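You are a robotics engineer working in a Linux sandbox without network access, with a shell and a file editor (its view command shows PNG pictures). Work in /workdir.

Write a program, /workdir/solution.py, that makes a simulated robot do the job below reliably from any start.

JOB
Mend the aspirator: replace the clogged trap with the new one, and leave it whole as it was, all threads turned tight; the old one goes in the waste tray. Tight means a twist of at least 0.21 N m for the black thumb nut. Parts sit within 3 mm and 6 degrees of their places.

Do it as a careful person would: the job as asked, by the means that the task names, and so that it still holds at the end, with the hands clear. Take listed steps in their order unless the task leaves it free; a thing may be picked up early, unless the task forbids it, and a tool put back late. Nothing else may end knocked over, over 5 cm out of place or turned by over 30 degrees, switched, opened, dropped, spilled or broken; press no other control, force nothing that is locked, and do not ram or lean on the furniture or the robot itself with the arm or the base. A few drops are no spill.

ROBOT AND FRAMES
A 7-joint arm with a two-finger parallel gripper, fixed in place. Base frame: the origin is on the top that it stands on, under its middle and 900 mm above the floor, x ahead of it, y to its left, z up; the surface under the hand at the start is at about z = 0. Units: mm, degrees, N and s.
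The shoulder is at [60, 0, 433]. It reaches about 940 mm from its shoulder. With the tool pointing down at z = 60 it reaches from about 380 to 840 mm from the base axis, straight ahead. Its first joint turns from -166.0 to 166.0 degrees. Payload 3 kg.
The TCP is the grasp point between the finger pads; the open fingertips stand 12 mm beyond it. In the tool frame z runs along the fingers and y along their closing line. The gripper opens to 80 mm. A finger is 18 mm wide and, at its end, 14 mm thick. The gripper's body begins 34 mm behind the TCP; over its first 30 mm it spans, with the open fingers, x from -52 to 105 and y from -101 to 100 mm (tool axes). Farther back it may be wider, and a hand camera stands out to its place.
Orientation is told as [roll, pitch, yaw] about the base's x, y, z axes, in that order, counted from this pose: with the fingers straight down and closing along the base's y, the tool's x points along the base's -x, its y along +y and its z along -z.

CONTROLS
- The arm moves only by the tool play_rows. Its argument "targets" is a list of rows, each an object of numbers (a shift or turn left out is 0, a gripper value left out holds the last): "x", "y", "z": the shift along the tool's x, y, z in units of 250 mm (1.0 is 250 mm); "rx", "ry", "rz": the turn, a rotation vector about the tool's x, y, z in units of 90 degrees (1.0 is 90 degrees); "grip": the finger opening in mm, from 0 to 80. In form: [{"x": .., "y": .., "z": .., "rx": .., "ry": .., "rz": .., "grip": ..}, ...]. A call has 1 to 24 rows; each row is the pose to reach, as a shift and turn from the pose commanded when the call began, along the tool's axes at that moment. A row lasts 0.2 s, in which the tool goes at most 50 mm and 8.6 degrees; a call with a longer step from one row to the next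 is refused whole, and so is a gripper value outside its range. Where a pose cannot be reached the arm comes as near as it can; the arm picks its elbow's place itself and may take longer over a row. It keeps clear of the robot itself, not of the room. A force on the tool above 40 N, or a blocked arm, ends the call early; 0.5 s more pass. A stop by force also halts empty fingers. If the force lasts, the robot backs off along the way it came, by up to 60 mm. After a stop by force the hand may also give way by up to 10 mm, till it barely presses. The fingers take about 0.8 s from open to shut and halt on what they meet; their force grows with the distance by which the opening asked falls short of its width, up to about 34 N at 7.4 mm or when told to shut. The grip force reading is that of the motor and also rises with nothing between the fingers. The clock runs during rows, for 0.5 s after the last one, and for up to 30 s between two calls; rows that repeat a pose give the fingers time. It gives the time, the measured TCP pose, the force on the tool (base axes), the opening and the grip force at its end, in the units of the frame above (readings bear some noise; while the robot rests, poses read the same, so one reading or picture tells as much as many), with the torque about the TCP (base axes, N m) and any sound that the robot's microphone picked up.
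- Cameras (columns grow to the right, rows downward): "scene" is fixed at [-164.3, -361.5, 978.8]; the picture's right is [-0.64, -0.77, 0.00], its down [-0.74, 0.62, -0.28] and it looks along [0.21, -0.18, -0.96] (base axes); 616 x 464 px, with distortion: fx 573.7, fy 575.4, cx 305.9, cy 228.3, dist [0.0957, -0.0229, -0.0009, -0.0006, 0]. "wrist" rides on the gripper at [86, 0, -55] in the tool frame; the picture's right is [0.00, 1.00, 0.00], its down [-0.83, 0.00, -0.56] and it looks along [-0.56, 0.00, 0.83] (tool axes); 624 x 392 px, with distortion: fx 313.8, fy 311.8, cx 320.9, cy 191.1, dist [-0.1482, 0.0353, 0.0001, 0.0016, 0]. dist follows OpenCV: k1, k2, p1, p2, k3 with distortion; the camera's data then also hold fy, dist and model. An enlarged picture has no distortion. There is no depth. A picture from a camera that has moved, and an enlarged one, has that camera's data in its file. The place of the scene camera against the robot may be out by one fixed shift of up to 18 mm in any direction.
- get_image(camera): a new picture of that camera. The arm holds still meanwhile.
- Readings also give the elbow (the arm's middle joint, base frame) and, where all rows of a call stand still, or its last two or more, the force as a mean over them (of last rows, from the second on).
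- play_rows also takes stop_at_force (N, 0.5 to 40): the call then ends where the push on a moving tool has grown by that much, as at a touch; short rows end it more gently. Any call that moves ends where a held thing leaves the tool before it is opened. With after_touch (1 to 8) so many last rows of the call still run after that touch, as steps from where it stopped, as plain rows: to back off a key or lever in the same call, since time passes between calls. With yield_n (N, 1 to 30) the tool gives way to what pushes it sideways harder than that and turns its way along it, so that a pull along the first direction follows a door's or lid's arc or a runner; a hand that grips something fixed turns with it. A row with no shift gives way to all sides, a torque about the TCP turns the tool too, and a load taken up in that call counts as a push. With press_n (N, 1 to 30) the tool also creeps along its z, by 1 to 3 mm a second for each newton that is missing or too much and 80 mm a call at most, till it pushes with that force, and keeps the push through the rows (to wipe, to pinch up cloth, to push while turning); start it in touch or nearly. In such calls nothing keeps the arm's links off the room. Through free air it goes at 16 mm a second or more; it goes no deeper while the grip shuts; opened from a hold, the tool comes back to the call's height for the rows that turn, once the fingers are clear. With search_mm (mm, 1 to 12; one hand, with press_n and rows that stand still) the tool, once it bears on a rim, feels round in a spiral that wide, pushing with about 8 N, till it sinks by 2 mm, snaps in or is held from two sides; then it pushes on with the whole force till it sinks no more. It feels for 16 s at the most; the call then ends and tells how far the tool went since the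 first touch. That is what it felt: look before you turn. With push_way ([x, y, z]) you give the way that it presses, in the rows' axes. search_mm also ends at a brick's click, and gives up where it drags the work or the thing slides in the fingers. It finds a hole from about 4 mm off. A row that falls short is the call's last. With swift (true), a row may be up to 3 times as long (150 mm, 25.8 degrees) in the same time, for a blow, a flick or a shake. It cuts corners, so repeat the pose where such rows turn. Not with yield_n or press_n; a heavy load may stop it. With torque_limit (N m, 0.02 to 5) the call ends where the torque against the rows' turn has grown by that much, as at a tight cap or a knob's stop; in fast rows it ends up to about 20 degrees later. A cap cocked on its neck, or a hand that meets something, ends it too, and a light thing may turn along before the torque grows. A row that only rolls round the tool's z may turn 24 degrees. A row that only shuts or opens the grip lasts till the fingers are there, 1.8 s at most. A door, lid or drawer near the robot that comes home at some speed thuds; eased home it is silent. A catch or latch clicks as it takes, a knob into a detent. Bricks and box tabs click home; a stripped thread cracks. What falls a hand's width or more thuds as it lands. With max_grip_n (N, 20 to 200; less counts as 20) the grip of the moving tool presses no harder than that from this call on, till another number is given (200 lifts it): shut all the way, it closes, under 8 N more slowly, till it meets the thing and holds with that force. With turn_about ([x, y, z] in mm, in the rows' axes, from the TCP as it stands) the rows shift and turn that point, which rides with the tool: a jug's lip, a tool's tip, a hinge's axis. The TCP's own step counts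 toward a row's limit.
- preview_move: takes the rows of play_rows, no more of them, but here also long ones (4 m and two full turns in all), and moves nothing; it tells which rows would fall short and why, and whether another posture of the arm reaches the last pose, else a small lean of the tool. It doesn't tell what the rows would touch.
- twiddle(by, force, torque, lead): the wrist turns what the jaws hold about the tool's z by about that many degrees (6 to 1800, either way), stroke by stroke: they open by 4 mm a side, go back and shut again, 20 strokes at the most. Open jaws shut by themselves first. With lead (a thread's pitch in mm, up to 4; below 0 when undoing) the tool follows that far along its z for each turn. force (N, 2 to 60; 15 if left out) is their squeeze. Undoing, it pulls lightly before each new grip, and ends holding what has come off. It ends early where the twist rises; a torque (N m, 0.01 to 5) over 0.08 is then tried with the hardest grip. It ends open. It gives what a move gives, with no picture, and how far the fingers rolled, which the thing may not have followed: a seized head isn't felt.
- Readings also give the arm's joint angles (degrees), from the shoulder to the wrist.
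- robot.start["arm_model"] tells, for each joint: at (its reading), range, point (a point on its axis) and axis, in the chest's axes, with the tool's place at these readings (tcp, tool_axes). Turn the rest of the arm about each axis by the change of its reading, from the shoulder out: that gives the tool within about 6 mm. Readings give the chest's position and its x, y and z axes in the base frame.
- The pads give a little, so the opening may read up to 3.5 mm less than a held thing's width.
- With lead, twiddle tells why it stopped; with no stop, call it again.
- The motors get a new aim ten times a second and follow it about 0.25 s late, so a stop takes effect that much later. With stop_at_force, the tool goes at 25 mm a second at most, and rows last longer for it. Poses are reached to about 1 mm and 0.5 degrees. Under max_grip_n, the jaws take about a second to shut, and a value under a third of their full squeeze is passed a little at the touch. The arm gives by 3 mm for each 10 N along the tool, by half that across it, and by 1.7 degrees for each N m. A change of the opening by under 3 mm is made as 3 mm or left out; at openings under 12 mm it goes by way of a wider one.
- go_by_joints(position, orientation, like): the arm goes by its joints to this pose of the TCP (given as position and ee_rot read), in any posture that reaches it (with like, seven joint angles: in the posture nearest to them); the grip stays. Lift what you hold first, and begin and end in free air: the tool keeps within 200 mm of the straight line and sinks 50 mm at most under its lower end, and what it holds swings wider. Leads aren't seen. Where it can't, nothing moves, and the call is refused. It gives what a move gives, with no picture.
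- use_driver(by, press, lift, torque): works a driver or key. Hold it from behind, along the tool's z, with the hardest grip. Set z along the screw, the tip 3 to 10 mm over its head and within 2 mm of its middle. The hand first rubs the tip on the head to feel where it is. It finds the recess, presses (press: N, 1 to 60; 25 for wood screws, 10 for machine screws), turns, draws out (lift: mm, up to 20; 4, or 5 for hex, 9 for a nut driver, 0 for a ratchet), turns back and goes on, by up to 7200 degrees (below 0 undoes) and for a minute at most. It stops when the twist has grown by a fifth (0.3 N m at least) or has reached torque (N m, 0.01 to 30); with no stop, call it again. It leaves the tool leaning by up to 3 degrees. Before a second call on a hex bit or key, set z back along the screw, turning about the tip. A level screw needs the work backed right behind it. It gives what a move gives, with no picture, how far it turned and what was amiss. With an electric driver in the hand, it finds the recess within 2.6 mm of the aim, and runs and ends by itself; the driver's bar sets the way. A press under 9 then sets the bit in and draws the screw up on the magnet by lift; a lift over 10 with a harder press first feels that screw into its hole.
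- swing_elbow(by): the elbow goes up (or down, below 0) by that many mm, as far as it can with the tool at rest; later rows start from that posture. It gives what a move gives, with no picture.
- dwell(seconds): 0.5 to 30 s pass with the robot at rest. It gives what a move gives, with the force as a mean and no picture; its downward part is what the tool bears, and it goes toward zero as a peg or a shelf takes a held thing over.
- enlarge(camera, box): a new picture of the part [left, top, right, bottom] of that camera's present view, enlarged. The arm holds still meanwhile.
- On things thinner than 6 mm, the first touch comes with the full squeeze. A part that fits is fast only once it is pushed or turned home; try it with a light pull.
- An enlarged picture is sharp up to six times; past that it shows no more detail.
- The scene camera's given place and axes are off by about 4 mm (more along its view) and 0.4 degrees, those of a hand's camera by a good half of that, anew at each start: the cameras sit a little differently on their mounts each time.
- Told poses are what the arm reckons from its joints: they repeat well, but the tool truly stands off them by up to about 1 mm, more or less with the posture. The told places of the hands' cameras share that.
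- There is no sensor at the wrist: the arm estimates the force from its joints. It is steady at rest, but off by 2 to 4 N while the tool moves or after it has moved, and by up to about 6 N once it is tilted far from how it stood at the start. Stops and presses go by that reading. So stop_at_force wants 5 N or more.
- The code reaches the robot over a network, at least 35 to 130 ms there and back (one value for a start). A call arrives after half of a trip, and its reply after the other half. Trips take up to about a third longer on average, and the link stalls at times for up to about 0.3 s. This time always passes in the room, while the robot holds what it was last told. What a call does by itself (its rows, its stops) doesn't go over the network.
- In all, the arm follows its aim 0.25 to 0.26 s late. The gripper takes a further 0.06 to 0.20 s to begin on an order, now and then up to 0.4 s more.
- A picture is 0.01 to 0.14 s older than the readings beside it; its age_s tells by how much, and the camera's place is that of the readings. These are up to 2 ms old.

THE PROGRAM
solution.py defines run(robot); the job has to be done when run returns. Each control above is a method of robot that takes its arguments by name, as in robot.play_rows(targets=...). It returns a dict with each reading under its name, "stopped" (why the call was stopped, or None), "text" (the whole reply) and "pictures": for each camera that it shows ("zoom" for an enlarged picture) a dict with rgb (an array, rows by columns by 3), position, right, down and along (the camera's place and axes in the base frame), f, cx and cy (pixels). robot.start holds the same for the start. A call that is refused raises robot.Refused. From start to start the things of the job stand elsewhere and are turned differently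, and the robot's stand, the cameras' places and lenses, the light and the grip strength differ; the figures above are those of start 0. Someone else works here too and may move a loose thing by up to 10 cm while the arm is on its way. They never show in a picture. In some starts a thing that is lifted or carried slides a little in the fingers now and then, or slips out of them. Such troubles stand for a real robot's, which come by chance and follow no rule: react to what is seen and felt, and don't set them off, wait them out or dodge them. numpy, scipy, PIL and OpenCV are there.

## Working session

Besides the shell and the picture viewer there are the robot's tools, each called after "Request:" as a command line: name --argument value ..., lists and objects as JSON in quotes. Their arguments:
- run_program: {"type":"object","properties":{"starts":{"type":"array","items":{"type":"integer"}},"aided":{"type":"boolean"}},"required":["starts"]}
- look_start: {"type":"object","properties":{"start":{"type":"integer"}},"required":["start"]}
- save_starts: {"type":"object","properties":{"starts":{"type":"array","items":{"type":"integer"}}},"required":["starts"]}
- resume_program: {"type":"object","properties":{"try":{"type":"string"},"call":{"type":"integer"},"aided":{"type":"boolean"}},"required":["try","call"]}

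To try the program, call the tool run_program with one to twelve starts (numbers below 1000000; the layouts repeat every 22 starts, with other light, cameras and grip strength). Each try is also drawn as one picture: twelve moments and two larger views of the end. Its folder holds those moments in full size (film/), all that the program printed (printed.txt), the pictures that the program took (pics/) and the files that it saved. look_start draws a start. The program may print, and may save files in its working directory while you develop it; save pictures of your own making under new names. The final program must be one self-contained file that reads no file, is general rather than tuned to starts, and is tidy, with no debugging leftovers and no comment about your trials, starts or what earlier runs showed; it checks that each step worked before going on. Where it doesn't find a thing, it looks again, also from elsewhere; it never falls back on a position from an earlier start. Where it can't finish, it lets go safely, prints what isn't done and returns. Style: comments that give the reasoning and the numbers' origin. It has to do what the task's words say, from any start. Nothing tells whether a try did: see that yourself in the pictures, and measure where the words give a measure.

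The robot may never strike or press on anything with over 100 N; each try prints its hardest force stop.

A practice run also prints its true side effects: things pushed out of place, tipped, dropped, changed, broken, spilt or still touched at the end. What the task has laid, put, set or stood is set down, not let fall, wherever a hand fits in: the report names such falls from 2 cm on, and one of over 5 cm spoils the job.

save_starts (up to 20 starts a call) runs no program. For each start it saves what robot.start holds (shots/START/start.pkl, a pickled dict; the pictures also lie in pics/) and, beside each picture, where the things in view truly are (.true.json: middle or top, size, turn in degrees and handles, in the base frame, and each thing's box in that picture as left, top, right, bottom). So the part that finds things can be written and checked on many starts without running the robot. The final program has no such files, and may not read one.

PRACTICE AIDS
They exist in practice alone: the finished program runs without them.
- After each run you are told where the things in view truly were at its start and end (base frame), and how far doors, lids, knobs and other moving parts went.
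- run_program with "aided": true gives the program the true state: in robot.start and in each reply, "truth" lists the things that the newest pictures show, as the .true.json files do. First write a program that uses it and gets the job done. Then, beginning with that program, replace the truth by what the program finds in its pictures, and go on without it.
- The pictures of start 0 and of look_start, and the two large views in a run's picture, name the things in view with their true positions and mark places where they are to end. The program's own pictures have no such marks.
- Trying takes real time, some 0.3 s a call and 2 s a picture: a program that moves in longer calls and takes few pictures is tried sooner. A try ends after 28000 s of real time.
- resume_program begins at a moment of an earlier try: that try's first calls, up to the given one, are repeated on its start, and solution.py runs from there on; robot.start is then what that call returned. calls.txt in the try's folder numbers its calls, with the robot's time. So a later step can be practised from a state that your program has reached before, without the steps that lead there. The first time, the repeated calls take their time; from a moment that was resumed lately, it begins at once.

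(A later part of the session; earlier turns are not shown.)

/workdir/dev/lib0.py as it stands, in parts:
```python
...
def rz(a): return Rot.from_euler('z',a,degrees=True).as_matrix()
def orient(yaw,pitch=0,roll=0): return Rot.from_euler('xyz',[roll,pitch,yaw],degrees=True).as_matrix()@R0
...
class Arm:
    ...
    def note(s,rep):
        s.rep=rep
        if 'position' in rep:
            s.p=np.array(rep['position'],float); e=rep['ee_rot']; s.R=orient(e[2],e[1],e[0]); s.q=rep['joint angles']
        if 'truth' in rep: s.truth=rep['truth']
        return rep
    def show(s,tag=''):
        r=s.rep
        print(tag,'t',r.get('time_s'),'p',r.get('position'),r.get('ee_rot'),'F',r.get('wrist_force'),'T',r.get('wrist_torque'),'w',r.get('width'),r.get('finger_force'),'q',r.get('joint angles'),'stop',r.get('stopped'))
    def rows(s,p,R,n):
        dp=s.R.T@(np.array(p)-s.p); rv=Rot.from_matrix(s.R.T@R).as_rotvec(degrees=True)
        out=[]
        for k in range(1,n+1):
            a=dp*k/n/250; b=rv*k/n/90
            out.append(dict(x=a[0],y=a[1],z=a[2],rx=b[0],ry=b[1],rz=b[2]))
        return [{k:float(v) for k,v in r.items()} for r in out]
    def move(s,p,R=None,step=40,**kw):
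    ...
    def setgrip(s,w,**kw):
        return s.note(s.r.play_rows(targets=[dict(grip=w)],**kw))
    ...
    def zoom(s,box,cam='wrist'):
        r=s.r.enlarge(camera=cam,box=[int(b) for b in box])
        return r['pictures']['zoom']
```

```bash
cd /workdir; cat >> dev/lib0.py <<'E'
    def settle(s,p,R=None):
        R=s.R if R is None else R
        for k in range(2):
            base=s.rows(p,R,1)[0]; rows=[]
            for i in range(9):
                r=dict(base); a=2*(1-i/8)/250
                r['x']+=a*np.cos(i*np.pi*.75); r['y']+=a*np.sin(i*np.pi*.75); rows.append({k:float(v) for k,v in r.items()})
            s.note(s.r.play_rows(targets=rows))
            if np.linalg.norm(s.p-p)<0.5: break
def project(pic,P):
    P=np.atleast_2d(P)-pic['position']; z=P@pic['along']; x=P@pic['right']/z; y=P@pic['down']/z
    if 'dist' in pic:
        k1,k2,p1,p2,k3=pic['dist']; r2=x*x+y*y; g=1+k1*r2+k2*r2*r2+k3*r2**3
        x,y=x*g+2*p1*x*y+p2*(r2+2*x*x), y*g+p1*(r2+2*y*y)+2*p2*x*y
    return np.stack([pic['f']*x+pic['cx'],pic.get('fy',pic['f'])*y+pic['cy']],-1)
def zoom_at(A,P,size):
    pic=A.pic(); uv=project(pic,P)[0]; d=(np.array(P)-pic['position'])@pic['along']
    h=max(size/d*pic['f']/2,33); w=h*624/392
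    u=np.clip(uv[0],w,624-w); v=np.clip(uv[1],h,392-h)
    return A.zoom([u-w,v-h,u+w,v+h])
E
cat > dev/e3.py <<'E'
def run(robot):
    A=Arm(robot)
    t0=time.time()
    c=np.array([487.6,255.2,0]); byaw=-144; B=lambda x,y,z: c+rz(byaw)@np.array([x,y,z],float)
    def tw(**k):
        A.note(robot.twiddle(**k)); A.show('tw'); print('   ',[l for l in A.rep['text'].split('\n')[12:] if 'chest' not in l], {k:v for k,v in A.rep.items() if k not in('text','truth','pictures','chest axes','chest position','position','ee_rot','joint angles')})
    def T(name): A.pic(); print('   ',[(t['name'],t['centre'],t['yaw'],t['tilt']) for t in A.truth if name in t['name']])
    def yawto(y):
        for k in range(2):
            cur=A.rep['ee_rot'][2]; az=np.degrees(np.arctan2(A.p[1],A.p[0]-60))
            cur=az+(cur-az+135)%360-135; tg=az+(y-az+135)%360-135
            A.move(A.p,orient((cur+tg)/2 if k==0 else tg))
    def down(z,f=7):
        A.move([A.p[0],A.p[1],z],step=5,stop_at_force=f); A.show('down')
    tw(by=-1800,lead=-1.25,force=15); T('nut'); print(time.time()-t0)
    A.move(A.p+[0,0,30]); T('nut'); zoom_at(A,A.p-[0,0,8],50)
    yawto(36); A.move(B(-160,-100,200),orient(36)); yawto(-144);A.move(B(-160,-100,40),orient(-144)); down(15); A.setgrip(50); A.move(B(-160,-100,200)); T('nut')
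    yawto(36); A.move(B(54,0,200),orient(36)); A.settle(B(54,0,200),orient(36)); A.move(B(54,0,155.5),step=10); A.show('nut2')
    tw(by=-1800,lead=-1.25,force=15,torque=1); T('nut')
    tw(by=-1800,lead=-1.25,force=15); T('nut')
    print(time.time()-t0)
E
cat dev/lib0.py dev/e3.py > solution.py
```

```text
(no output)
```

Request:
resume_program --try "005_start1" --call 23 --aided true

```text
start 1: the program ran to its end; ended at 390 s after 26 calls; force stops 0; side effects: none; picture: runs/007_start1/film.png
truly, at the start (base frame, mm): new trap middle [691.0, 254.0, 40.0], turned 174.0 degrees; blue baffle middle [488.0, 255.0, 107.0], turned -144.0 degrees; clear dome middle [488.0, 255.0, 117.0], turned -144.0 degrees; clamp bar middle [488.0, 255.0, 136.0], turned -144.0 degrees; black thumb nut middle [531.0, 287.0, 149.0], turned -144.0 degrees; black thumb nut middle [444.0, 224.0, 149.0], turned -144.0 degrees; suction waste top [334.0, 83.0, 12.0], turned -144.0 degrees
truly, at the end (base frame, mm): new trap middle [691.0, 254.0, 40.0], turned 174.0 degrees; blue baffle middle [487.0, 255.0, 107.0], turned -144.0 degrees; clear dome middle [487.0, 255.0, 117.0], turned -144.0 degrees; clamp bar middle [488.0, 255.0, 136.0], turned -144.0 degrees; black thumb nut middle [559.0, 429.0, 16.0], turned 35.0 degrees; black thumb nut middle [444.0, 223.0, 155.0], turned -96.0 degrees; suction waste top [334.0, 83.0, 12.0], turned -144.0 degrees; aspirator middle [492.0, 249.0, 81.0], turned -144.0 degrees; aspirator board middle [487.0, 255.0, 4.0], turned -144.0 degrees; waste tray middle [334.0, 83.0, 22.0], turned -144.0 degrees; leaflet middle [618.0, -15.0, 133.0], turned -152.0 degrees
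 F [-3.4, -0.9, -1.9] T [-0.09, -0.46, -0.12] w 29.4 19.8 q [-20.3, 41.7, 50.1, 122.4, -51.3, 40.5, -192.2] stop it has come off its thread and is still held
    ['strokes: 2', 'stopped: it has come off its thread and is still held'] {'stopped': 'it has come off its thread and is still held', 'time_s': 219.3, 'wrist_force': [-3.4, -0.9, -1.9], 'wrist_torque': [-0.09, -0.46, -0.12], 'width': 29.4, 'finger_force': 19.8, 'elbow': [315.9, -27.0, 633.9], 'fingers rolled': -220.0, 'strokes': 2}
    [('black thumb nut', [531.0, 287.0, 161.0], 76.0, 1), ('black thumb nut', [444.0, 224.0, 149.0], -144.0, 0)]
48.22109818458557
    [('black thumb nut', [531.0, 287.0, 192.0], 76.0, 1), ('black thumb nut', [444.0, 224.0, 149.0], -144.0, 0)]
down t 230.2 p [559.8, 430.2, 23.3] [0.3, 0.1, -144.1] F [-1.0, 0.5, -0.1] T [-0.12, -0.38, 0.03] w 29.2 39.4 q [-6.1, 85.1, 58.7, 86.6, -82.6, 59.4, -138.7] stop stopped in row 5: the force on the tool changed by as much as was asked; the commanded pose now lies on the row's line, as far along as the tool got
    [('black thumb nut', [559.0, 429.0, 16.0], 35.0, 0), ('black thumb nut', [444.0, 224.0, 149.0], -144.0, 0)]
nut2 t 246.8 p [444.1, 223.8, 156.5] [-0.1, -0.1, 36.0] F [-1.2, -0.6, 1.5] T [-0.05, -0.31, -0.13] w 50.2 0.1 q [-38.6, 38.7, 59.5, 141.2, -66.2, 36.1, 39.5] stop None
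tw t 315.0 p [443.9, 224.5, 159.3] [0.5, -0.4, -93.9] F [-2.1, -0.1, -0.4] T [0.02, -0.18, -0.24] w 45.6 0.0 q [-38.8, 38.3, 60.2, 141.4, -66.1, 36.6, -190.2] stop None
    ['fingers rolled: -950.0', 'strokes: 6'] {'stopped': None, 'time_s': 315.0, 'wrist_force': [-2.1, -0.1, -0.4], 'mean force': [-2.1, -0.14, -0.43], 'wrist_torque': [0.02, -0.18, -0.24], 'width': 45.6, 'finger_force': 0.0, 'elbow': [283.0, -86.9, 655.0], 'fingers rolled': -950.0, 'strokes': 6}
    [('black thumb nut', [559.0, 429.0, 16.0], 35.0, 0), ('black thumb nut', [444.0, 223.0, 152.0], 85.0, 0)]
tw t 390.4 p [443.5, 224.3, 162.1] [0.5, -0.3, -93.7] F [-1.4, -0.6, 0.4] T [0.06, -0.21, -0.07] w 45.6 0.0 q [-33.9, 32.5, 55.6, 142.4, -59.4, 31.6, -194.2] stop None
    ['fingers rolled: -900.0', 'strokes: 6'] {'stopped': None, 'time_s': 390.4, 'wrist_force': [-1.4, -0.6, 0.4], 'mean force': [-1.43, -0.61, 0.42], 'wrist_torque': [0.06, -0.21, -0.07], 'width': 45.6, 'finger_force': 0.0, 'elbow': [272.0, -59.9, 674.0], 'fingers rolled': -900.0, 'strokes': 6}
    [('black thumb nut', [559.0, 429.0, 16.0], 35.0, 0), ('black thumb nut', [444.0, 223.0, 155.0], -96.0, 0)]
566.3225789070129
```

```bash
cd /workdir; cat $(ls -d runs/* | tail -1)/printed.txt | cut -c1-620
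```

```text
tw t 219.3 p [530.9, 288.5, 168.4] [-0.3, 0.1, -102.7] F [-3.4, -0.9, -1.9] T [-0.09, -0.46, -0.12] w 29.4 19.8 q [-20.3, 41.7, 50.1, 122.4, -51.3, 40.5, -192.2] stop it has come off its thread and is still held
    ['strokes: 2', 'stopped: it has come off its thread and is still held'] {'stopped': 'it has come off its thread and is still held', 'time_s': 219.3, 'wrist_force': [-3.4, -0.9, -1.9], 'wrist_torque': [-0.09, -0.46, -0.12], 'width': 29.4, 'finger_force': 19.8, 'elbow': [315.9, -27.0, 633.9], 'fingers rolled': -220.0, 'strokes': 2}
    [('black thumb nut', [531.0, 287.0, 161.0], 76.0, 1), ('black thumb nut', [444.0, 224.0, 149.0], -144.0, 0)]
48.22109818458557
    [('black thumb nut', [531.0, 287.0, 192.0], 76.0, 1), ('black thumb nut', [444.0, 224.0, 149.0], -144.0, 0)]
down t 230.2 p [559.8, 430.2, 23.3] [0.3, 0.1, -144.1] F [-1.0, 0.5, -0.1] T [-0.12, -0.38, 0.03] w 29.2 39.4 q [-6.1, 85.1, 58.7, 86.6, -82.6, 59.4, -138.7] stop stopped in row 5: the force on the tool changed by as much as was asked; the commanded pose now lies on the row's line, as far along as the tool got
    [('black thumb nut', [559.0, 429.0, 16.0], 35.0, 0), ('black thumb nut', [444.0, 224.0, 149.0], -144.0, 0)]
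nut2 t 246.8 p [444.1, 223.8, 156.5] [-0.1, -0.1, 36.0] F [-1.2, -0.6, 1.5] T [-0.05, -0.31, -0.13] w 50.2 0.1 q [-38.6, 38.7, 59.5, 141.2, -66.2, 36.1, 39.5] stop None
tw t 315.0 p [443.9, 224.5, 159.3] [0.5, -0.4, -93.9] F [-2.1, -0.1, -0.4] T [0.02, -0.18, -0.24] w 45.6 0.0 q [-38.8, 38.3, 60.2, 141.4, -66.1, 36.6, -190.2] stop None
    ['fingers rolled: -950.0', 'strokes: 6'] {'stopped': None, 'time_s': 315.0, 'wrist_force': [-2.1, -0.1, -0.4], 'mean force': [-2.1, -0.14, -0.43], 'wrist_torque': [0.02, -0.18, -0.24], 'width': 45.6, 'finger_force': 0.0, 'elbow': [283.0, -86.9, 655.0], 'fingers rolled': -950.0, 'strokes': 6}
    [('black thumb nut', [559.0, 429.0, 16.0], 35.0, 0), ('black thumb nut', [444.0, 223.0, 152.0], 85.0, 0)]
tw t 390.4 p [443.5, 224.3, 162.1] [0.5, -0.3, -93.7] F [-1.4, -0.6, 0.4] T [0.06, -0.21, -0.07] w 45.6 0.0 q [-33.9, 32.5, 55.6, 142.4, -59.4, 31.6, -194.2] stop None
    ['fingers rolled: -900.0', 'strokes: 6'] {'stopped': None, 'time_s': 390.4, 'wrist_force': [-1.4, -0.6, 0.4], 'mean force': [-1.43, -0.61, 0.42], 'wrist_torque': [0.06, -0.21, -0.07], 'width': 45.6, 'finger_force': 0.0, 'elbow': [272.0, -59.9, 674.0], 'fingers rolled': -900.0, 'strokes': 6}
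    [('black thumb nut', [559.0, 429.0, 16.0], 35.0, 0), ('black thumb nut', [444.0, 223.0, 155.0], -96.0, 0)]
566.3225789070129
```

```bash
cd /workdir; P=runs/007_start1/pics; ls $P/*.png | tr '\n' ' '; cat > dev/lib1.py <<'E'
import numpy as np, cv2, time, pickle
from scipy.spatial.transform import Rotation as Rot
R0=np.diag([-1.,1,-1])
def rz(a): return Rot.from_euler('z',a,degrees=True).as_matrix()
def orient(yaw,pitch=0,roll=0): return Rot.from_euler('xyz',[roll,pitch,yaw],degrees=True).as_matrix()@R0
def wrap(a): return (a+180)%360-180
def azim(p): return np.degrees(np.arctan2(p[1],p[0]-60))
def project(pic,P):
    P=np.atleast_2d(P)-pic['position']; z=P@pic['along']; x=P@pic['right']/z; y=P@pic['down']/z
    if 'dist' in pic:
        k1,k2,p1,p2,k3=pic['dist']; r2=x*x+y*y; g=1+k1*r2+k2*r2*r2+k3*r2**3
        x,y=x*g+2*p1*x*y+p2*(r2+2*x*x), y*g+p1*(r2+2*y*y)+2*p2*x*y
    return np.stack([pic['f']*x+pic['cx'],pic.get('fy',pic['f'])*y+pic['cy']],-1)
class Arm:
    def __init__(s,robot):
        s.r=robot; s.note(robot.start); s.sync(); s.log=[]; s.intr=None
    def note(s,rep):
        s.rep=rep
        if 'position' in rep:
            s.p=np.array(rep['position'],float); e=rep['ee_rot']; s.R=orient(e[2],e[1],e[0]); s.q=rep['joint angles']
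        if 'truth' in rep: s.truth=rep['truth']
        return rep
    def sync(s): s.cp=s.p.copy(); s.cR=s.R.copy()
    def show(s,tag=''):
        r=s.rep
        print(tag,'t',r.get('time_s'),r.get('position'),r.get('ee_rot'),'F',r.get('wrist_force'),'T',r.get('wrist_torque'),'w',r.get('width'),r.get('finger_force'),'q',np.round(r.get('joint angles')).astype(int),(r.get('stopped') or '')[:90],r.get('sound',''))
    def play(s,poses,**kw):
        for i in range(0,len(poses),24):
            rows=[]
            for ps in poses[i:i+24]:
                a=s.cR.T@(ps[0]-s.cp)/250; b=Rot.from_matrix(s.cR.T@ps[1]).as_rotvec(degrees=True)/90
                r=dict(zip(('x','y','z','rx','ry','rz'),map(float,np.round([*a,*b],6))))
                if len(ps)>2: r['grip']=float(ps[2])
                rows.append(r)
            p0=s.cp
            s.note(s.r.play_rows(targets=rows,**kw))
            if s.rep['stopped']:
                d=ps[0]-p0; n=np.linalg.norm(d)
                if n>1e-6 and 'on the row' in s.rep['stopped']: s.cp=p0+d/n*((s.p-p0)@d/n)
                else: s.sync()
                break
            s.cp=np.array(ps[0],float); s.cR=ps[1]
        return s.rep
    def yaw(s):
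        y=Rot.from_matrix(s.cR@R0).as_euler('xyz',degrees=True)[2]; az=azim(s.cp)
        return az+(y-az+135)%360-135
    def move(s,p,yaw=None,step=45,grip=None,**kw):
        p=np.array(p,float); y0=s.yaw(); az=azim(p)
        y1=y0 if yaw is None else az+(yaw-az+135)%360-135
        n=int(max(1,np.ceil(np.linalg.norm(p-s.cp)/step),np.ceil(abs(y1-y0)/8)))
        return s.play([(s.cp+(p-s.cp)*k/n,orient(y0+(y1-y0)*k/n))+(() if grip is None else (grip,)) for k in range(1,n+1)],**kw)
    def setgrip(s,w,**kw): return s.play([(s.cp,s.cR,w)],**kw)
    def settle(s,tol=0.4):
        for k in range(3):
            s.play([(s.cp+1.8*(1-i/6)*np.array([np.cos(i*2.4),np.sin(i*2.4),0]),s.cR) for i in range(7)])
            e=s.cp-s.p
            if np.linalg.norm(e[:2])<tol: break
            tgt=s.cp.copy(); s.cp=s.cp-0.7*e; s.play([(tgt,s.cR)]) if k==2 else None
            if k<2:
                s.play([(tgt,s.cR)])
    def thing(s,name): return [t for t in s.truth if t['name']==name]
    def pic(s,cam='wrist'):
        r=s.r.get_image(camera=cam)
        if 'truth' in r: s.truth=r['truth']
        pic=r['pictures'][cam]
        if cam=='wrist': s.intr=pic; s.intr_at=(s.p.copy(),s.R.copy())
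        s.log.append(dict(pic,tool=(s.p.copy(),s.R.copy()),truth=getattr(s,'truth',None),width=s.rep.get('width')))
        return pic
    def zoom_at(s,P,size,tag=''):
        cam=dict(s.r.start['pictures']['wrist']); st=s.r.start; e=st['ee_rot']; Rs=orient(e[2],e[1],e[0]); M=s.R@Rs.T
        cam['position']=s.p+M@(cam['position']-np.array(st['position']))
        for k in ('right','down','along'): cam[k]=M@cam[k]
        uv=project(cam,P)[0]; d=(np.array(P)-cam['position'])@cam['along']
        h=min(max(size/d*cam['f']/2,33),195); w=h*624/392
        u=np.clip(uv[0],w,624-w); v=np.clip(uv[1],h,392-h)
        r=s.r.enlarge(camera='wrist',box=[int(b) for b in (u-w,v-h,u+w,v+h)])
        pic=r['pictures']['zoom']
        s.log.append(dict(pic,tool=(s.p.copy(),s.R.copy()),truth=getattr(s,'truth',None),tag=tag,width=s.rep.get('width')))
        return pic
    def save(s): pickle.dump(s.log,open('log.pkl','wb'))
E
cat > dev/e4.py <<'E'
def run(robot):
    A=Arm(robot); t0=time.time()
    try: job(A,robot)
    finally: A.save(); print('real',time.time()-t0)
def job(A,robot):
    bar=A.thing('clamp bar')[0]; c=np.array(bar['centre'])*[1,1,0]; byaw=bar['yaw']
    nuts=[np.array(t['centre']) for t in A.thing('black thumb nut')]
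    B=lambda x,y,z: c+rz(byaw)@np.array([x,y,z],float)
    out=byaw+180
    def T(name): A.pic(); print('   ',[(t['name'],t['centre'],t['size'],t['yaw'],t['tilt']) for t in A.truth if name in t['name']])
    def down(z,f=7):
        A.move([A.cp[0],A.cp[1],z],step=5,stop_at_force=f); A.show('down')
    def up(z): A.move([A.cp[0],A.cp[1],z])
    def park(P,yaw,zs,w,name,size):
        up(200); A.zoom_at(A.p-[0,0,8],size,'held '+name); A.move(B(*P,200),yaw); A.move(B(*P,zs+12)); down(zs-10); A.setgrip(w); A.zoom_at(A.p-[0,0,8],size,'set '+name); up(120); T(name); A.zoom_at(B(*P,15),size,'parked '+name); up(200)
    # calibration views
    for k,yw in enumerate((out-80,out,out+90,out+180)):
        A.move(B(0,0,250)+rz(yw)@np.array([20.,0,0]),yw); A.show('cal'); A.pic()
        for n in nuts: A.zoom_at(n+[0,0,8],45,'cal')
    for i,n in enumerate(nuts):
        az=azim(n)
        A.move([n[0],n[1],200],az-87,grip=45); A.settle(); A.move([n[0],n[1],156],step=15); A.show('nut')
        for k in range(11):
            rows=[dict(grip=0)]+[dict(rz=-24*j/90) for j in range(1,12)]
            if k<7:
                rows+=[dict(rz=-264/90,grip=38)]+[dict(rz=-24*j/90,z=-0.9/250*(j==0)*0) for j in range(10,-1,-1)]
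                A.note(robot.play_rows(targets=rows)); A.show('stroke'); A.move(A.cp+[0,0,0.92])
            else:
                A.note(robot.play_rows(targets=rows+[dict(rz=-264/90),dict(rz=-264/90,z=-4/250),dict(rz=-264/90,z=-4/250)])); A.show('pull'); A.cR=rz(264)@A.cR; A.cp=A.cp+[0,0,4]
                T('nut')
                if A.cp[2]-A.p[2]<1.5: break
                A.note(robot.play_rows(targets=[dict(z=3.1/250),dict(z=3.1/250,grip=38)]+[dict(z=3.1/250,rz=24*j/90) for j in range(1,12)])); A.cR=rz(-264)@A.cR; A.cp=A.cp-[0,0,3.1]; A.show('back')
        park([(-140,-100),(-140,-40)][i],out+180,23,50,'nut',50)
        A.note(robot.swing_elbow(by=200)); A.show('elbow')
    A.move(B(0,0,200),out+90,grip=50); A.pic()
    for sx in (-54,54): A.zoom_at(B(sx,0,146),30,'stud with bar')
    A.move(B(0,0,200),out); A.settle(); A.move(B(0,0,144.5),step=15); A.setgrip(0); A.show('bar'); A.pic(); A.move(A.cp+[0,0,25],step=8); A.show('bar up'); A.pic()
    park((-235,-105),out,21,50,'bar',150)
    A.move(B(0,0,200),out+90,grip=80); A.pic(); A.zoom_at(B(0,0,117),80,'dome')
    A.move(B(0,0,200),out); A.settle(); A.move(B(0,0,126),step=10,stop_at_force=10); A.show('dome'); A.pic('scene'); A.setgrip(0); A.show('dome');  A.move(A.cp+[0,0,25],step=8); A.show('dome up')
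    park((-215,-35),out+180,31,80,'dome',90)
    A.move(B(0,0,200),out+90,grip=50); A.pic(); A.zoom_at(B(0,0,110),80,'baffle')
    A.move(B(0,0,200),out); A.settle(); A.move(B(0,0,122),step=10,stop_at_force=10); A.show('baffle'); A.setgrip(0); A.show('baffle');  A.move(A.cp+[0,0,25],step=8); A.show('baffle up')
    park((-215,40),out+180,39,50,'baffle',90)
    A.move(B(0,0,200),out+90,grip=40); T('trap'); A.zoom_at(B(0,0,100),80,'trap')
    A.move(B(0,0,200),out); A.zoom_at(B(0,0,100),80,'trap')
E
cat dev/lib1.py dev/e4.py > solution.py
```

```text
runs/007_start1/pics/031_wrist.png runs/007_start1/pics/034_wrist.png runs/007_start1/pics/036_wrist.png runs/007_start1/pics/037_wrist.png runs/007_start1/pics/038_zoom.png runs/007_start1/pics/049_wrist.png runs/007_start1/pics/059_wrist.png runs/007_start1/pics/062_wrist.png 
```

Request:
run_program --starts '[4]' --aided true

```text
start 4: the program ran to its end; ended at 271 s after 167 calls; force stops 0; side effects: none; picture: runs/008_start4/film.png
truly, at the start (base frame, mm): new trap middle [552.0, 104.0, 40.0], turned 171.0 degrees; blue baffle middle [435.0, 183.0, 107.0], turned -148.0 degrees; clear dome middle [435.0, 183.0, 117.0], turned -148.0 degrees; clamp bar middle [435.0, 183.0, 136.0], turned -148.0 degrees; black thumb nut middle [481.0, 212.0, 149.0], turned -148.0 degrees; black thumb nut middle [390.0, 154.0, 149.0], turned -148.0 degrees; suction waste top [272.0, 20.0, 12.0], turned -148.0 degrees; leaflet middle [627.0, -58.0, 133.0], turned -149.0 degrees; waste tray middle [272.0, 20.0, 22.0], turned -148.0 degrees
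truly, at the end (base frame, mm): new trap middle [552.0, 104.0, 40.0], turned 171.0 degrees; blue baffle middle [639.0, 263.0, 24.0], turned 37.0 degrees; clear dome middle [599.0, 326.0, 22.0], turned 32.0 degrees; clamp bar middle [579.0, 397.0, 13.0], turned -148.0 degrees; black thumb nut middle [501.0, 342.0, 16.0], turned 55.0 degrees; black thumb nut middle [533.0, 291.0, 16.0], turned 56.0 degrees; clogged trap middle [435.0, 183.0, 86.0], turned -148.0 degrees; aspirator middle [439.0, 176.0, 81.0], turned -148.0 degrees; aspirator board middle [435.0, 183.0, 4.0], turned -148.0 degrees; leaflet middle [627.0, -58.0, 133.0], turned -149.0 degrees
   [('black thumb nut', [501.0, 342.0, 16.0], [30.0, 30.0, 16.0], 55.0, 0), ('black thumb nut', [533.0, 291.0, 16.0], [30.0, 30.0, 16.0], 56.0, 0)]
elbow t 181.8 [532.2, 291.4, 199.6] [0.0, 0.0, -148.1] F [0.9, 0.2, -0.4] T [-0.03, 0.16, -0.06] w 50.4 0.1 q [   8   25   23  126  -18   32 -168]  
bar t 192.8 [435.1, 183.2, 144.2] [-0.1, -0.1, 32.0] F [0.4, 0.1, 1.5] T [0.08, 0.11, 0.22] w 23.2 43.7 q [ 26  17   0 151   0  11  -6]  
bar up t 194.3 [434.7, 182.9, 169.1] [-0.1, -0.1, 32.0] F [3.3, 1.1, -1.9] T [-0.14, 0.32, -0.05] w 23.2 44.0 q [ 26  12   0 152   0  15  -6]  
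down t 200.0 [579.0, 396.9, 21.2] [-0.1, -0.1, 32.0] F [1.6, 0.9, 0.9] T [0.03, 0.18, 0.19] w 23.2 44.0 q [35 58  2 94 -4 28  8] stopped in row 5: the force on the tool changed by as much as was asked; the commanded pos 
    [('clamp bar', [579.0, 397.0, 13.0], [136.0, 24.0, 10.0], -148.0, 0)]
dome t 220.6 [434.5, 183.3, 126.2] [0.1, 0.0, 32.0] F [0.3, 0.8, 1.0] T [-0.03, 0.12, 0.06] w 80.0 0.1 q [ 18  21   5 150 -11   9   2]  
dome t 222.3 [434.6, 183.4, 126.2] [0.1, 0.0, 32.0] F [0.4, 0.9, 1.4] T [-0.03, 0.12, 0.04] w 57.3 44.3 q [ 18  21   5 150 -11   9   2]  
dome up t 223.7 [434.8, 183.0, 151.5] [0.1, 0.0, 32.0] F [0.5, 0.0, -1.1] T [0.05, 0.14, -0.06] w 57.3 44.3 q [ 16  16   8 152  -9  13   1]  
down t 232.7 [599.1, 326.9, 31.1] [0.1, -0.1, -148.1] F [3.0, 0.9, 1.0] T [-0.1, 0.49, -0.09] w 57.3 43.7 q [   6   59   25   98  -42   32 -155] stopped in row 5: the force on the tool changed by as much as was asked; the commanded pos 
    [('clear dome', [599.0, 326.0, 22.0], [58.0, 58.0, 28.0], 32.0, 0)]
baffle t 250.2 [435.3, 182.8, 122.1] [0.1, 0.1, 32.0] F [-0.1, -0.1, 0.4] T [0.15, -0.03, 0.14] w 49.9 0.0 q [ 14  22   8 150 -19   9   8]  
baffle t 251.4 [435.2, 182.8, 122.0] [0.1, 0.1, 32.0] F [0.0, -0.1, 0.4] T [0.15, -0.03, 0.14] w 25.1 44.3 q [ 14  22   8 150 -19   9   8]  
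baffle up t 252.7 [435.3, 182.7, 147.1] [0.1, 0.1, 32.0] F [1.6, 0.4, -0.4] T [-0.01, 0.24, -0.05] w 25.1 43.8 q [ 10  17  12 151 -16  13   6]  
down t 261.8 [639.0, 263.1, 38.9] [0.0, 0.0, -148.0] F [0.1, -0.3, 1.4] T [0.14, 0.23, -0.03] w 24.8 43.8 q [  -4   61   29   97  -47   36 -160] stopped in row 5: the force on the tool changed by as much as was asked; the commanded pos 
    [('blue baffle', [639.0, 263.0, 24.0], [58.0, 58.0, 32.0], 37.0, 0)]
    [('new trap', [552.0, 104.0, 40.0], [44.0, 44.0, 63.0], 171.0, 0), ('clogged trap', [435.0, 183.0, 86.0], [44.0, 44.0, 63.0], -148.0, 0)]
real 627.07759308815
```

```bash
cd /workdir; cat $(ls -d runs/* | tail -1)/printed.txt | cut -c1-260
```

```text
cal t 2.2 [448.1, 168.3, 250.6] [-0.3, 0.0, -48.0] F [1.3, -0.5, 1.3] T [0.13, 0.22, -0.04] w 80.0 0.2 q [ -8  -2  32 152   2  30  70]  
cal t 4.9 [452.1, 194.1, 250.0] [-0.1, 0.3, 32.0] F [-0.1, -1.0, -0.1] T [0.12, 0.05, 0.09] w 80.0 0.0 q [ -5   1  32 149  -1  30  -5]  
cal t 8.1 [424.9, 200.0, 250.2] [-0.1, -0.1, 122.3] F [2.1, 0.7, 0.1] T [0.01, 0.35, -0.16] w 80.0 0.1 q [ -1  -3  30 153   3  29 -96]  
cal t 11.2 [418.8, 172.2, 250.1] [0.0, 0.1, -147.9] F [0.3, 1.2, 0.7] T [-0.22, 0.24, -0.01] w 80.0 0.0 q [   5   -6   22  157    4   28 -190]  
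nut t 28.8 [481.4, 212.2, 156.2] [0.0, 0.0, -60.3] F [-0.3, 0.8, 0.4] T [-0.21, 0.0, -0.05] w 45.1 0.1 q [ 19  20   6 142  -7  18  92]  
stroke t 34.8 [480.9, 212.2, 156.5] [0.0, 0.0, -60.8] F [0.9, 0.7, 0.3] T [0.09, 0.21, -0.1] w 38.2 0.1 q [ 20  20   6 142  -6  18  92]  
stroke t 41.4 [481.2, 212.2, 157.2] [0.1, 0.0, -60.6] F [2.3, 1.1, 0.0] T [-0.1, 0.37, 0.1] w 38.0 0.0 q [ 18  20   7 142  -8  18  93]  
stroke t 48.1 [480.9, 211.9, 158.0] [-0.1, -0.1, -60.7] F [-0.5, -0.1, 0.5] T [0.17, 0.1, -0.06] w 38.2 0.1 q [ 20  20   6 142  -7  19  92]  
stroke t 54.8 [481.0, 212.3, 158.6] [0.0, 0.1, -60.6] F [1.6, 0.8, -0.1] T [-0.13, 0.34, 0.1] w 38.2 0.0 q [ 18  20   7 142  -7  19  92]  
stroke t 61.3 [481.4, 211.5, 159.9] [0.0, 0.0, -60.8] F [0.1, -2.0, 0.9] T [0.27, 0.03, 0.16] w 37.7 0.2 q [ 19  19   6 142  -6  19  92]  
stroke t 68.4 [481.0, 212.0, 160.4] [0.3, 0.2, -60.5] F [0.2, 0.8, 1.2] T [-0.07, 0.07, 0.06] w 38.2 0.0 q [ 18  19   8 142  -7  19  92]  
stroke t 75.0 [481.3, 211.9, 161.6] [0.2, 0.1, -60.9] F [-0.4, 0.7, 0.1] T [-0.18, 0.13, 0.02] w 38.2 0.1 q [ 18  19   7 142  -7  19  93]  
pull t 79.7 [480.7, 211.9, 163.2] [0.0, 0.1, -155.9] F [4.3, 1.5, -9.7] T [-0.02, 0.24, -0.13] w 28.1 43.9 q [ -34   34   54  138  -56   33 -138]  
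    [('black thumb nut', [481.0, 212.0, 156.0], [30.0, 30.0, 16.0], 144.0, 0), ('black thumb nut', [390.0, 154.0, 149.0], [30.0, 30.0, 16.0], -148.0, 0)]
back t 83.1 [481.3, 211.8, 163.4] [0.3, 0.1, -60.4] F [0.4, -0.3, 0.0] T [0.18, 0.06, -0.08] w 38.2 0.1 q [ 19  19   7 142  -7  19  92]  
pull t 86.8 [480.7, 212.1, 167.5] [-0.2, 0.1, -156.3] F [0.5, 1.4, -1.8] T [-0.16, 0.17, -0.01] w 27.1 44.0 q [ -35   34   55  138  -56   34 -138]  
    [('black thumb nut', [481.0, 212.0, 161.0], [30.0, 30.0, 16.0], 47.0, 0), ('black thumb nut', [390.0, 154.0, 149.0], [30.0, 30.0, 16.0], -148.0, 0)]
down t 91.7 [500.3, 342.1, 22.9] [-0.1, 0.0, -148.1] F [0.0, 0.8, 1.7] T [-0.03, 0.05, 0.16] w 27.1 43.9 q [  -4   61   37  111  -69   35 -131] stopped in row 5: the force on the tool changed by as much as was asked; the commanded pos 
    [('black thumb nut', [501.0, 342.0, 16.0], [30.0, 30.0, 16.0], 55.0, 0), ('black thumb nut', [390.0, 154.0, 149.0], [30.0, 30.0, 16.0], -148.0, 0)]
elbow t 96.6 [500.5, 342.1, 199.9] [-0.1, 0.1, -148.1] F [2.6, -0.1, 0.5] T [0.14, 0.27, -0.04] w 50.1 0.0 q [  11   26   26  125  -20   33 -160]  
nut t 113.2 [390.0, 154.1, 155.5] [0.0, -0.1, -61.8] F [-0.5, 0.0, 1.8] T [0.03, -0.05, 0.03] w 45.3 0.0 q [ 37  10  -9 161  10   9  80]  
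stroke t 119.2 [389.9, 153.6, 155.8] [0.3, 0.0, -62.3] F [0.8, 1.1, 1.1] T [-0.14, 0.21, 0.01] w 38.0 0.0 q [ 35  10  -8 161  10   8  80]  
stroke t 125.8 [389.9, 154.0, 156.7] [0.0, -0.1, -62.4] F [0.1, 0.2, 2.1] T [-0.1, -0.02, 0.11] w 38.2 0.0 q [ 35  10  -8 161   8   9  81]  
stroke t 132.3 [390.1, 153.7, 157.9] [0.1, 0.0, -62.5] F [0.3, -0.3, -0.3] T [0.06, 0.18, 0.06] w 38.6 0.0 q [ 35  10  -8 161   8   9  82]  
stroke t 139.0 [390.0, 153.7, 158.5] [0.1, -0.1, -62.3] F [0.8, 0.3, 0.2] T [-0.18, 0.3, 0.02] w 38.2 0.1 q [ 36  10  -9 161   9   9  81]  
stroke t 145.9 [390.0, 154.1, 159.4] [-0.1, -0.1, -62.1] F [0.3, 0.1, 0.5] T [-0.07, 0.21, -0.11] w 38.2 0.0 q [ 36   9  -9 161   8  10  82]  
stroke t 152.6 [389.9, 154.0, 160.5] [-0.1, 0.2, -62.4] F [1.6, 0.2, 0.6] T [-0.08, 0.07, 0.1] w 38.2 0.0 q [ 36   9  -9 161   9  10  80]  
stroke t 159.5 [390.0, 154.0, 161.4] [0.1, -0.2, -62.4] F [0.7, -0.5, 1.2] T [0.05, 0.06, 0.05] w 38.0 0.1 q [ 36   9  -9 162   7  10  82]  
pull t 164.2 [389.6, 154.0, 163.2] [0.2, 0.1, -157.7] F [5.6, 3.2, -14.7] T [-0.07, 0.34, 0.18] w 28.3 44.0 q [ -18   11   36  160  -33   13 -154]  
    [('black thumb nut', [501.0, 342.0, 16.0], [30.0, 30.0, 16.0], 55.0, 0), ('black thumb nut', [390.0, 154.0, 156.0], [30.0, 30.0, 16.0], 143.0, 0)]
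back t 167.7 [389.7, 154.1, 162.8] [0.2, -0.1, -62.5] F [0.9, 1.6, -0.9] T [-0.08, 0.15, 0.02] w 38.2 0.2 q [ 36   9  -9 162   8  10  82]  
pull t 171.4 [389.8, 154.2, 166.8] [-0.1, 0.0, -157.9] F [-0.6, 0.3, -0.5] T [-0.01, 0.15, 0.04] w 27.4 44.4 q [ -22   11   39  160  -31   13 -155]  
    [('black thumb nut', [501.0, 342.0, 16.0], [30.0, 30.0, 16.0], 55.0, 0), ('black thumb nut', [390.0, 154.0, 159.0], [30.0, 30.0, 16.0], 47.0, 0)]
down t 177.0 [532.5, 291.5, 23.8] [0.2, 0.1, -148.1] F [2.1, 0.0, 0.8] T [-0.03, 0.41, 0.11] w 27.4 43.2 q [   4   53   23  113  -51   24 -145] stopped in row 5: the force on the tool changed by as much as was asked; the commanded pos 
    [('black thumb nut', [501.0, 342.0, 16.0], [30.0, 30.0, 16.0], 55.0, 0), ('black thumb nut', [533.0, 291.0, 16.0], [30.0, 30.0, 16.0], 56.0, 0)]
elbow t 181.8 [532.2, 291.4, 199.6] [0.0, 0.0, -148.1] F [0.9, 0.2, -0.4] T [-0.03, 0.16, -0.06] w 50.4 0.1 q [   8   25   23  126  -18   32 -168]  
bar t 192.8 [435.1, 183.2, 144.2] [-0.1, -0.1, 32.0] F [0.4, 0.1, 1.5] T [0.08, 0.11, 0.22] w 23.2 43.7 q [ 26  17   0 151   0  11  -6]  
bar up t 194.3 [434.7, 182.9, 169.1] [-0.1, -0.1, 32.0] F [3.3, 1.1, -1.9] T [-0.14, 0.32, -0.05] w 23.2 44.0 q [ 26  12   0 152   0  15  -6]  
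down t 200.0 [579.0, 396.9, 21.2] [-0.1, -0.1, 32.0] F [1.6, 0.9, 0.9] T [0.03, 0.18, 0.19] w 23.2 44.0 q [35 58  2 94 -4 28  8] stopped in row 5: the force on the tool changed by as much as was asked; the commanded pos 
    [('clamp bar', [579.0, 397.0, 13.0], [136.0, 24.0, 10.0], -148.0, 0)]
dome t 220.6 [434.5, 183.3, 126.2] [0.1, 0.0, 32.0] F [0.3, 0.8, 1.0] T [-0.03, 0.12, 0.06] w 80.0 0.1 q [ 18  21   5 150 -11   9   2]  
dome t 222.3 [434.6, 183.4, 126.2] [0.1, 0.0, 32.0] F [0.4, 0.9, 1.4] T [-0.03, 0.12, 0.04] w 57.3 44.3 q [ 18  21   5 150 -11   9   2]  
dome up t 223.7 [434.8, 183.0, 151.5] [0.1, 0.0, 32.0] F [0.5, 0.0, -1.1] T [0.05, 0.14, -0.06] w 57.3 44.3 q [ 16  16   8 152  -9  13   1]  
down t 232.7 [599.1, 326.9, 31.1] [0.1, -0.1, -148.1] F [3.0, 0.9, 1.0] T [-0.1, 0.49, -0.09] w 57.3 43.7 q [   6   59   25   98  -42   32 -155] stopped in row 5: the force on the tool changed by as much as was asked; the commanded pos 
    [('clear dome', [599.0, 326.0, 22.0], [58.0, 58.0, 28.0], 32.0, 0)]
baffle t 250.2 [435.3, 182.8, 122.1] [0.1, 0.1, 32.0] F [-0.1, -0.1, 0.4] T [0.15, -0.03, 0.14] w 49.9 0.0 q [ 14  22   8 150 -19   9   8]  
baffle t 251.4 [435.2, 182.8, 122.0] [0.1, 0.1, 32.0] F [0.0, -0.1, 0.4] T [0.15, -0.03, 0.14] w 25.1 44.3 q [ 14  22   8 150 -19   9   8]  
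baffle up t 252.7 [435.3, 182.7, 147.1] [0.1, 0.1, 32.0] F [1.6, 0.4, -0.4] T [-0.01, 0.24, -0.05] w 25.1 43.8 q [ 10  17  12 151 -16  13   6]  
down t 261.8 [639.0, 263.1, 38.9] [0.0, 0.0, -148.0] F [0.1, -0.3, 1.4] T [0.14, 0.23, -0.03] w 24.8 43.8 q [  -4   61   29   97  -47   36 -160] stopped in row 5: the force on the tool changed by as much as was asked; the commanded pos 
    [('blue baffle', [639.0, 263.0, 24.0], [58.0, 58.0, 32.0], 37.0, 0)]
    [('new trap', [552.0, 104.0, 40.0], [44.0, 44.0, 63.0], 171.0, 0), ('clogged trap', [435.0, 183.0, 86.0], [44.0, 44.0, 63.0], -148.0, 0)]
real 627.07759308815
```

```bash
cd /workdir; ls runs/008_start4; cat > dev/logtile.py <<'E'
import sys,pickle,cv2,numpy as np
log=pickle.load(open(sys.argv[1],'rb'))
if len(sys.argv)==2:
    print([(i,p.get('tag','-')) for i,p in enumerate(log)]); sys.exit()
cols=int(sys.argv[2]); T=[]
for i in map(int,sys.argv[3:]):
    im=np.zeros((392,624,3),np.uint8); a=log[i]['rgb'][:392,:624,::-1]; im[:a.shape[0],:a.shape[1]]=a
    cv2.putText(im,f"{i} {log[i].get('tag','')}",(4,14),0,0.5,(0,255,255),1); T.append(im)
while len(T)%cols: T.append(np.zeros_like(T[0]))
cv2.imwrite('dev/t.png',np.vstack([np.hstack(T[r:r+cols]) for r in range(0,len(T),cols)]))
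E
python3 dev/logtile.py runs/008_start4/log.pkl
```

```text
calls.txt
film
film.png
log.pkl
pics
printed.txt
solution.py
[(0, '-'), (1, 'cal'), (2, 'cal'), (3, '-'), (4, 'cal'), (5, 'cal'), (6, '-'), (7, 'cal'), (8, 'cal'), (9, '-'), (10, 'cal'), (11, 'cal'), (12, '-'), (13, '-'), (14, 'held nut'), (15, 'set nut'), (16, '-'), (17, 'parked nut'), (18, '-'), (19, '-'), (20, 'held nut'), (21, 'set nut'), (22, '-'), (23, 'parked nut'), (24, '-'), (25, 'stud with bar'), (26, 'stud with bar'), (27, '-'), (28, '-'), (29, 'held bar'), (30, 'set bar'), (31, '-'), (32, 'parked bar'), (33, '-'), (34, 'dome'), (35, '-'), (36, 'held dome'), (37, 'set dome'), (38, '-'), (39, 'parked dome'), (40, '-'), (41, 'baffle'), (42, 'held baffle'), (43, 'set baffle'), (44, '-'), (45, 'parked baffle'), (46, '-'), (47, 'trap'), (48, 'trap')]
```

```bash
cd /workdir; python3 dev/logtile.py runs/008_start4/log.pkl 3 1 2 14 17 25 26 29 32 35; cp dev/t.png dev/t1.png;  python3 dev/logtile.py runs/008_start4/log.pkl 3 34 36 39 41 42 45 47 48 44
```

```text
(no output)
```

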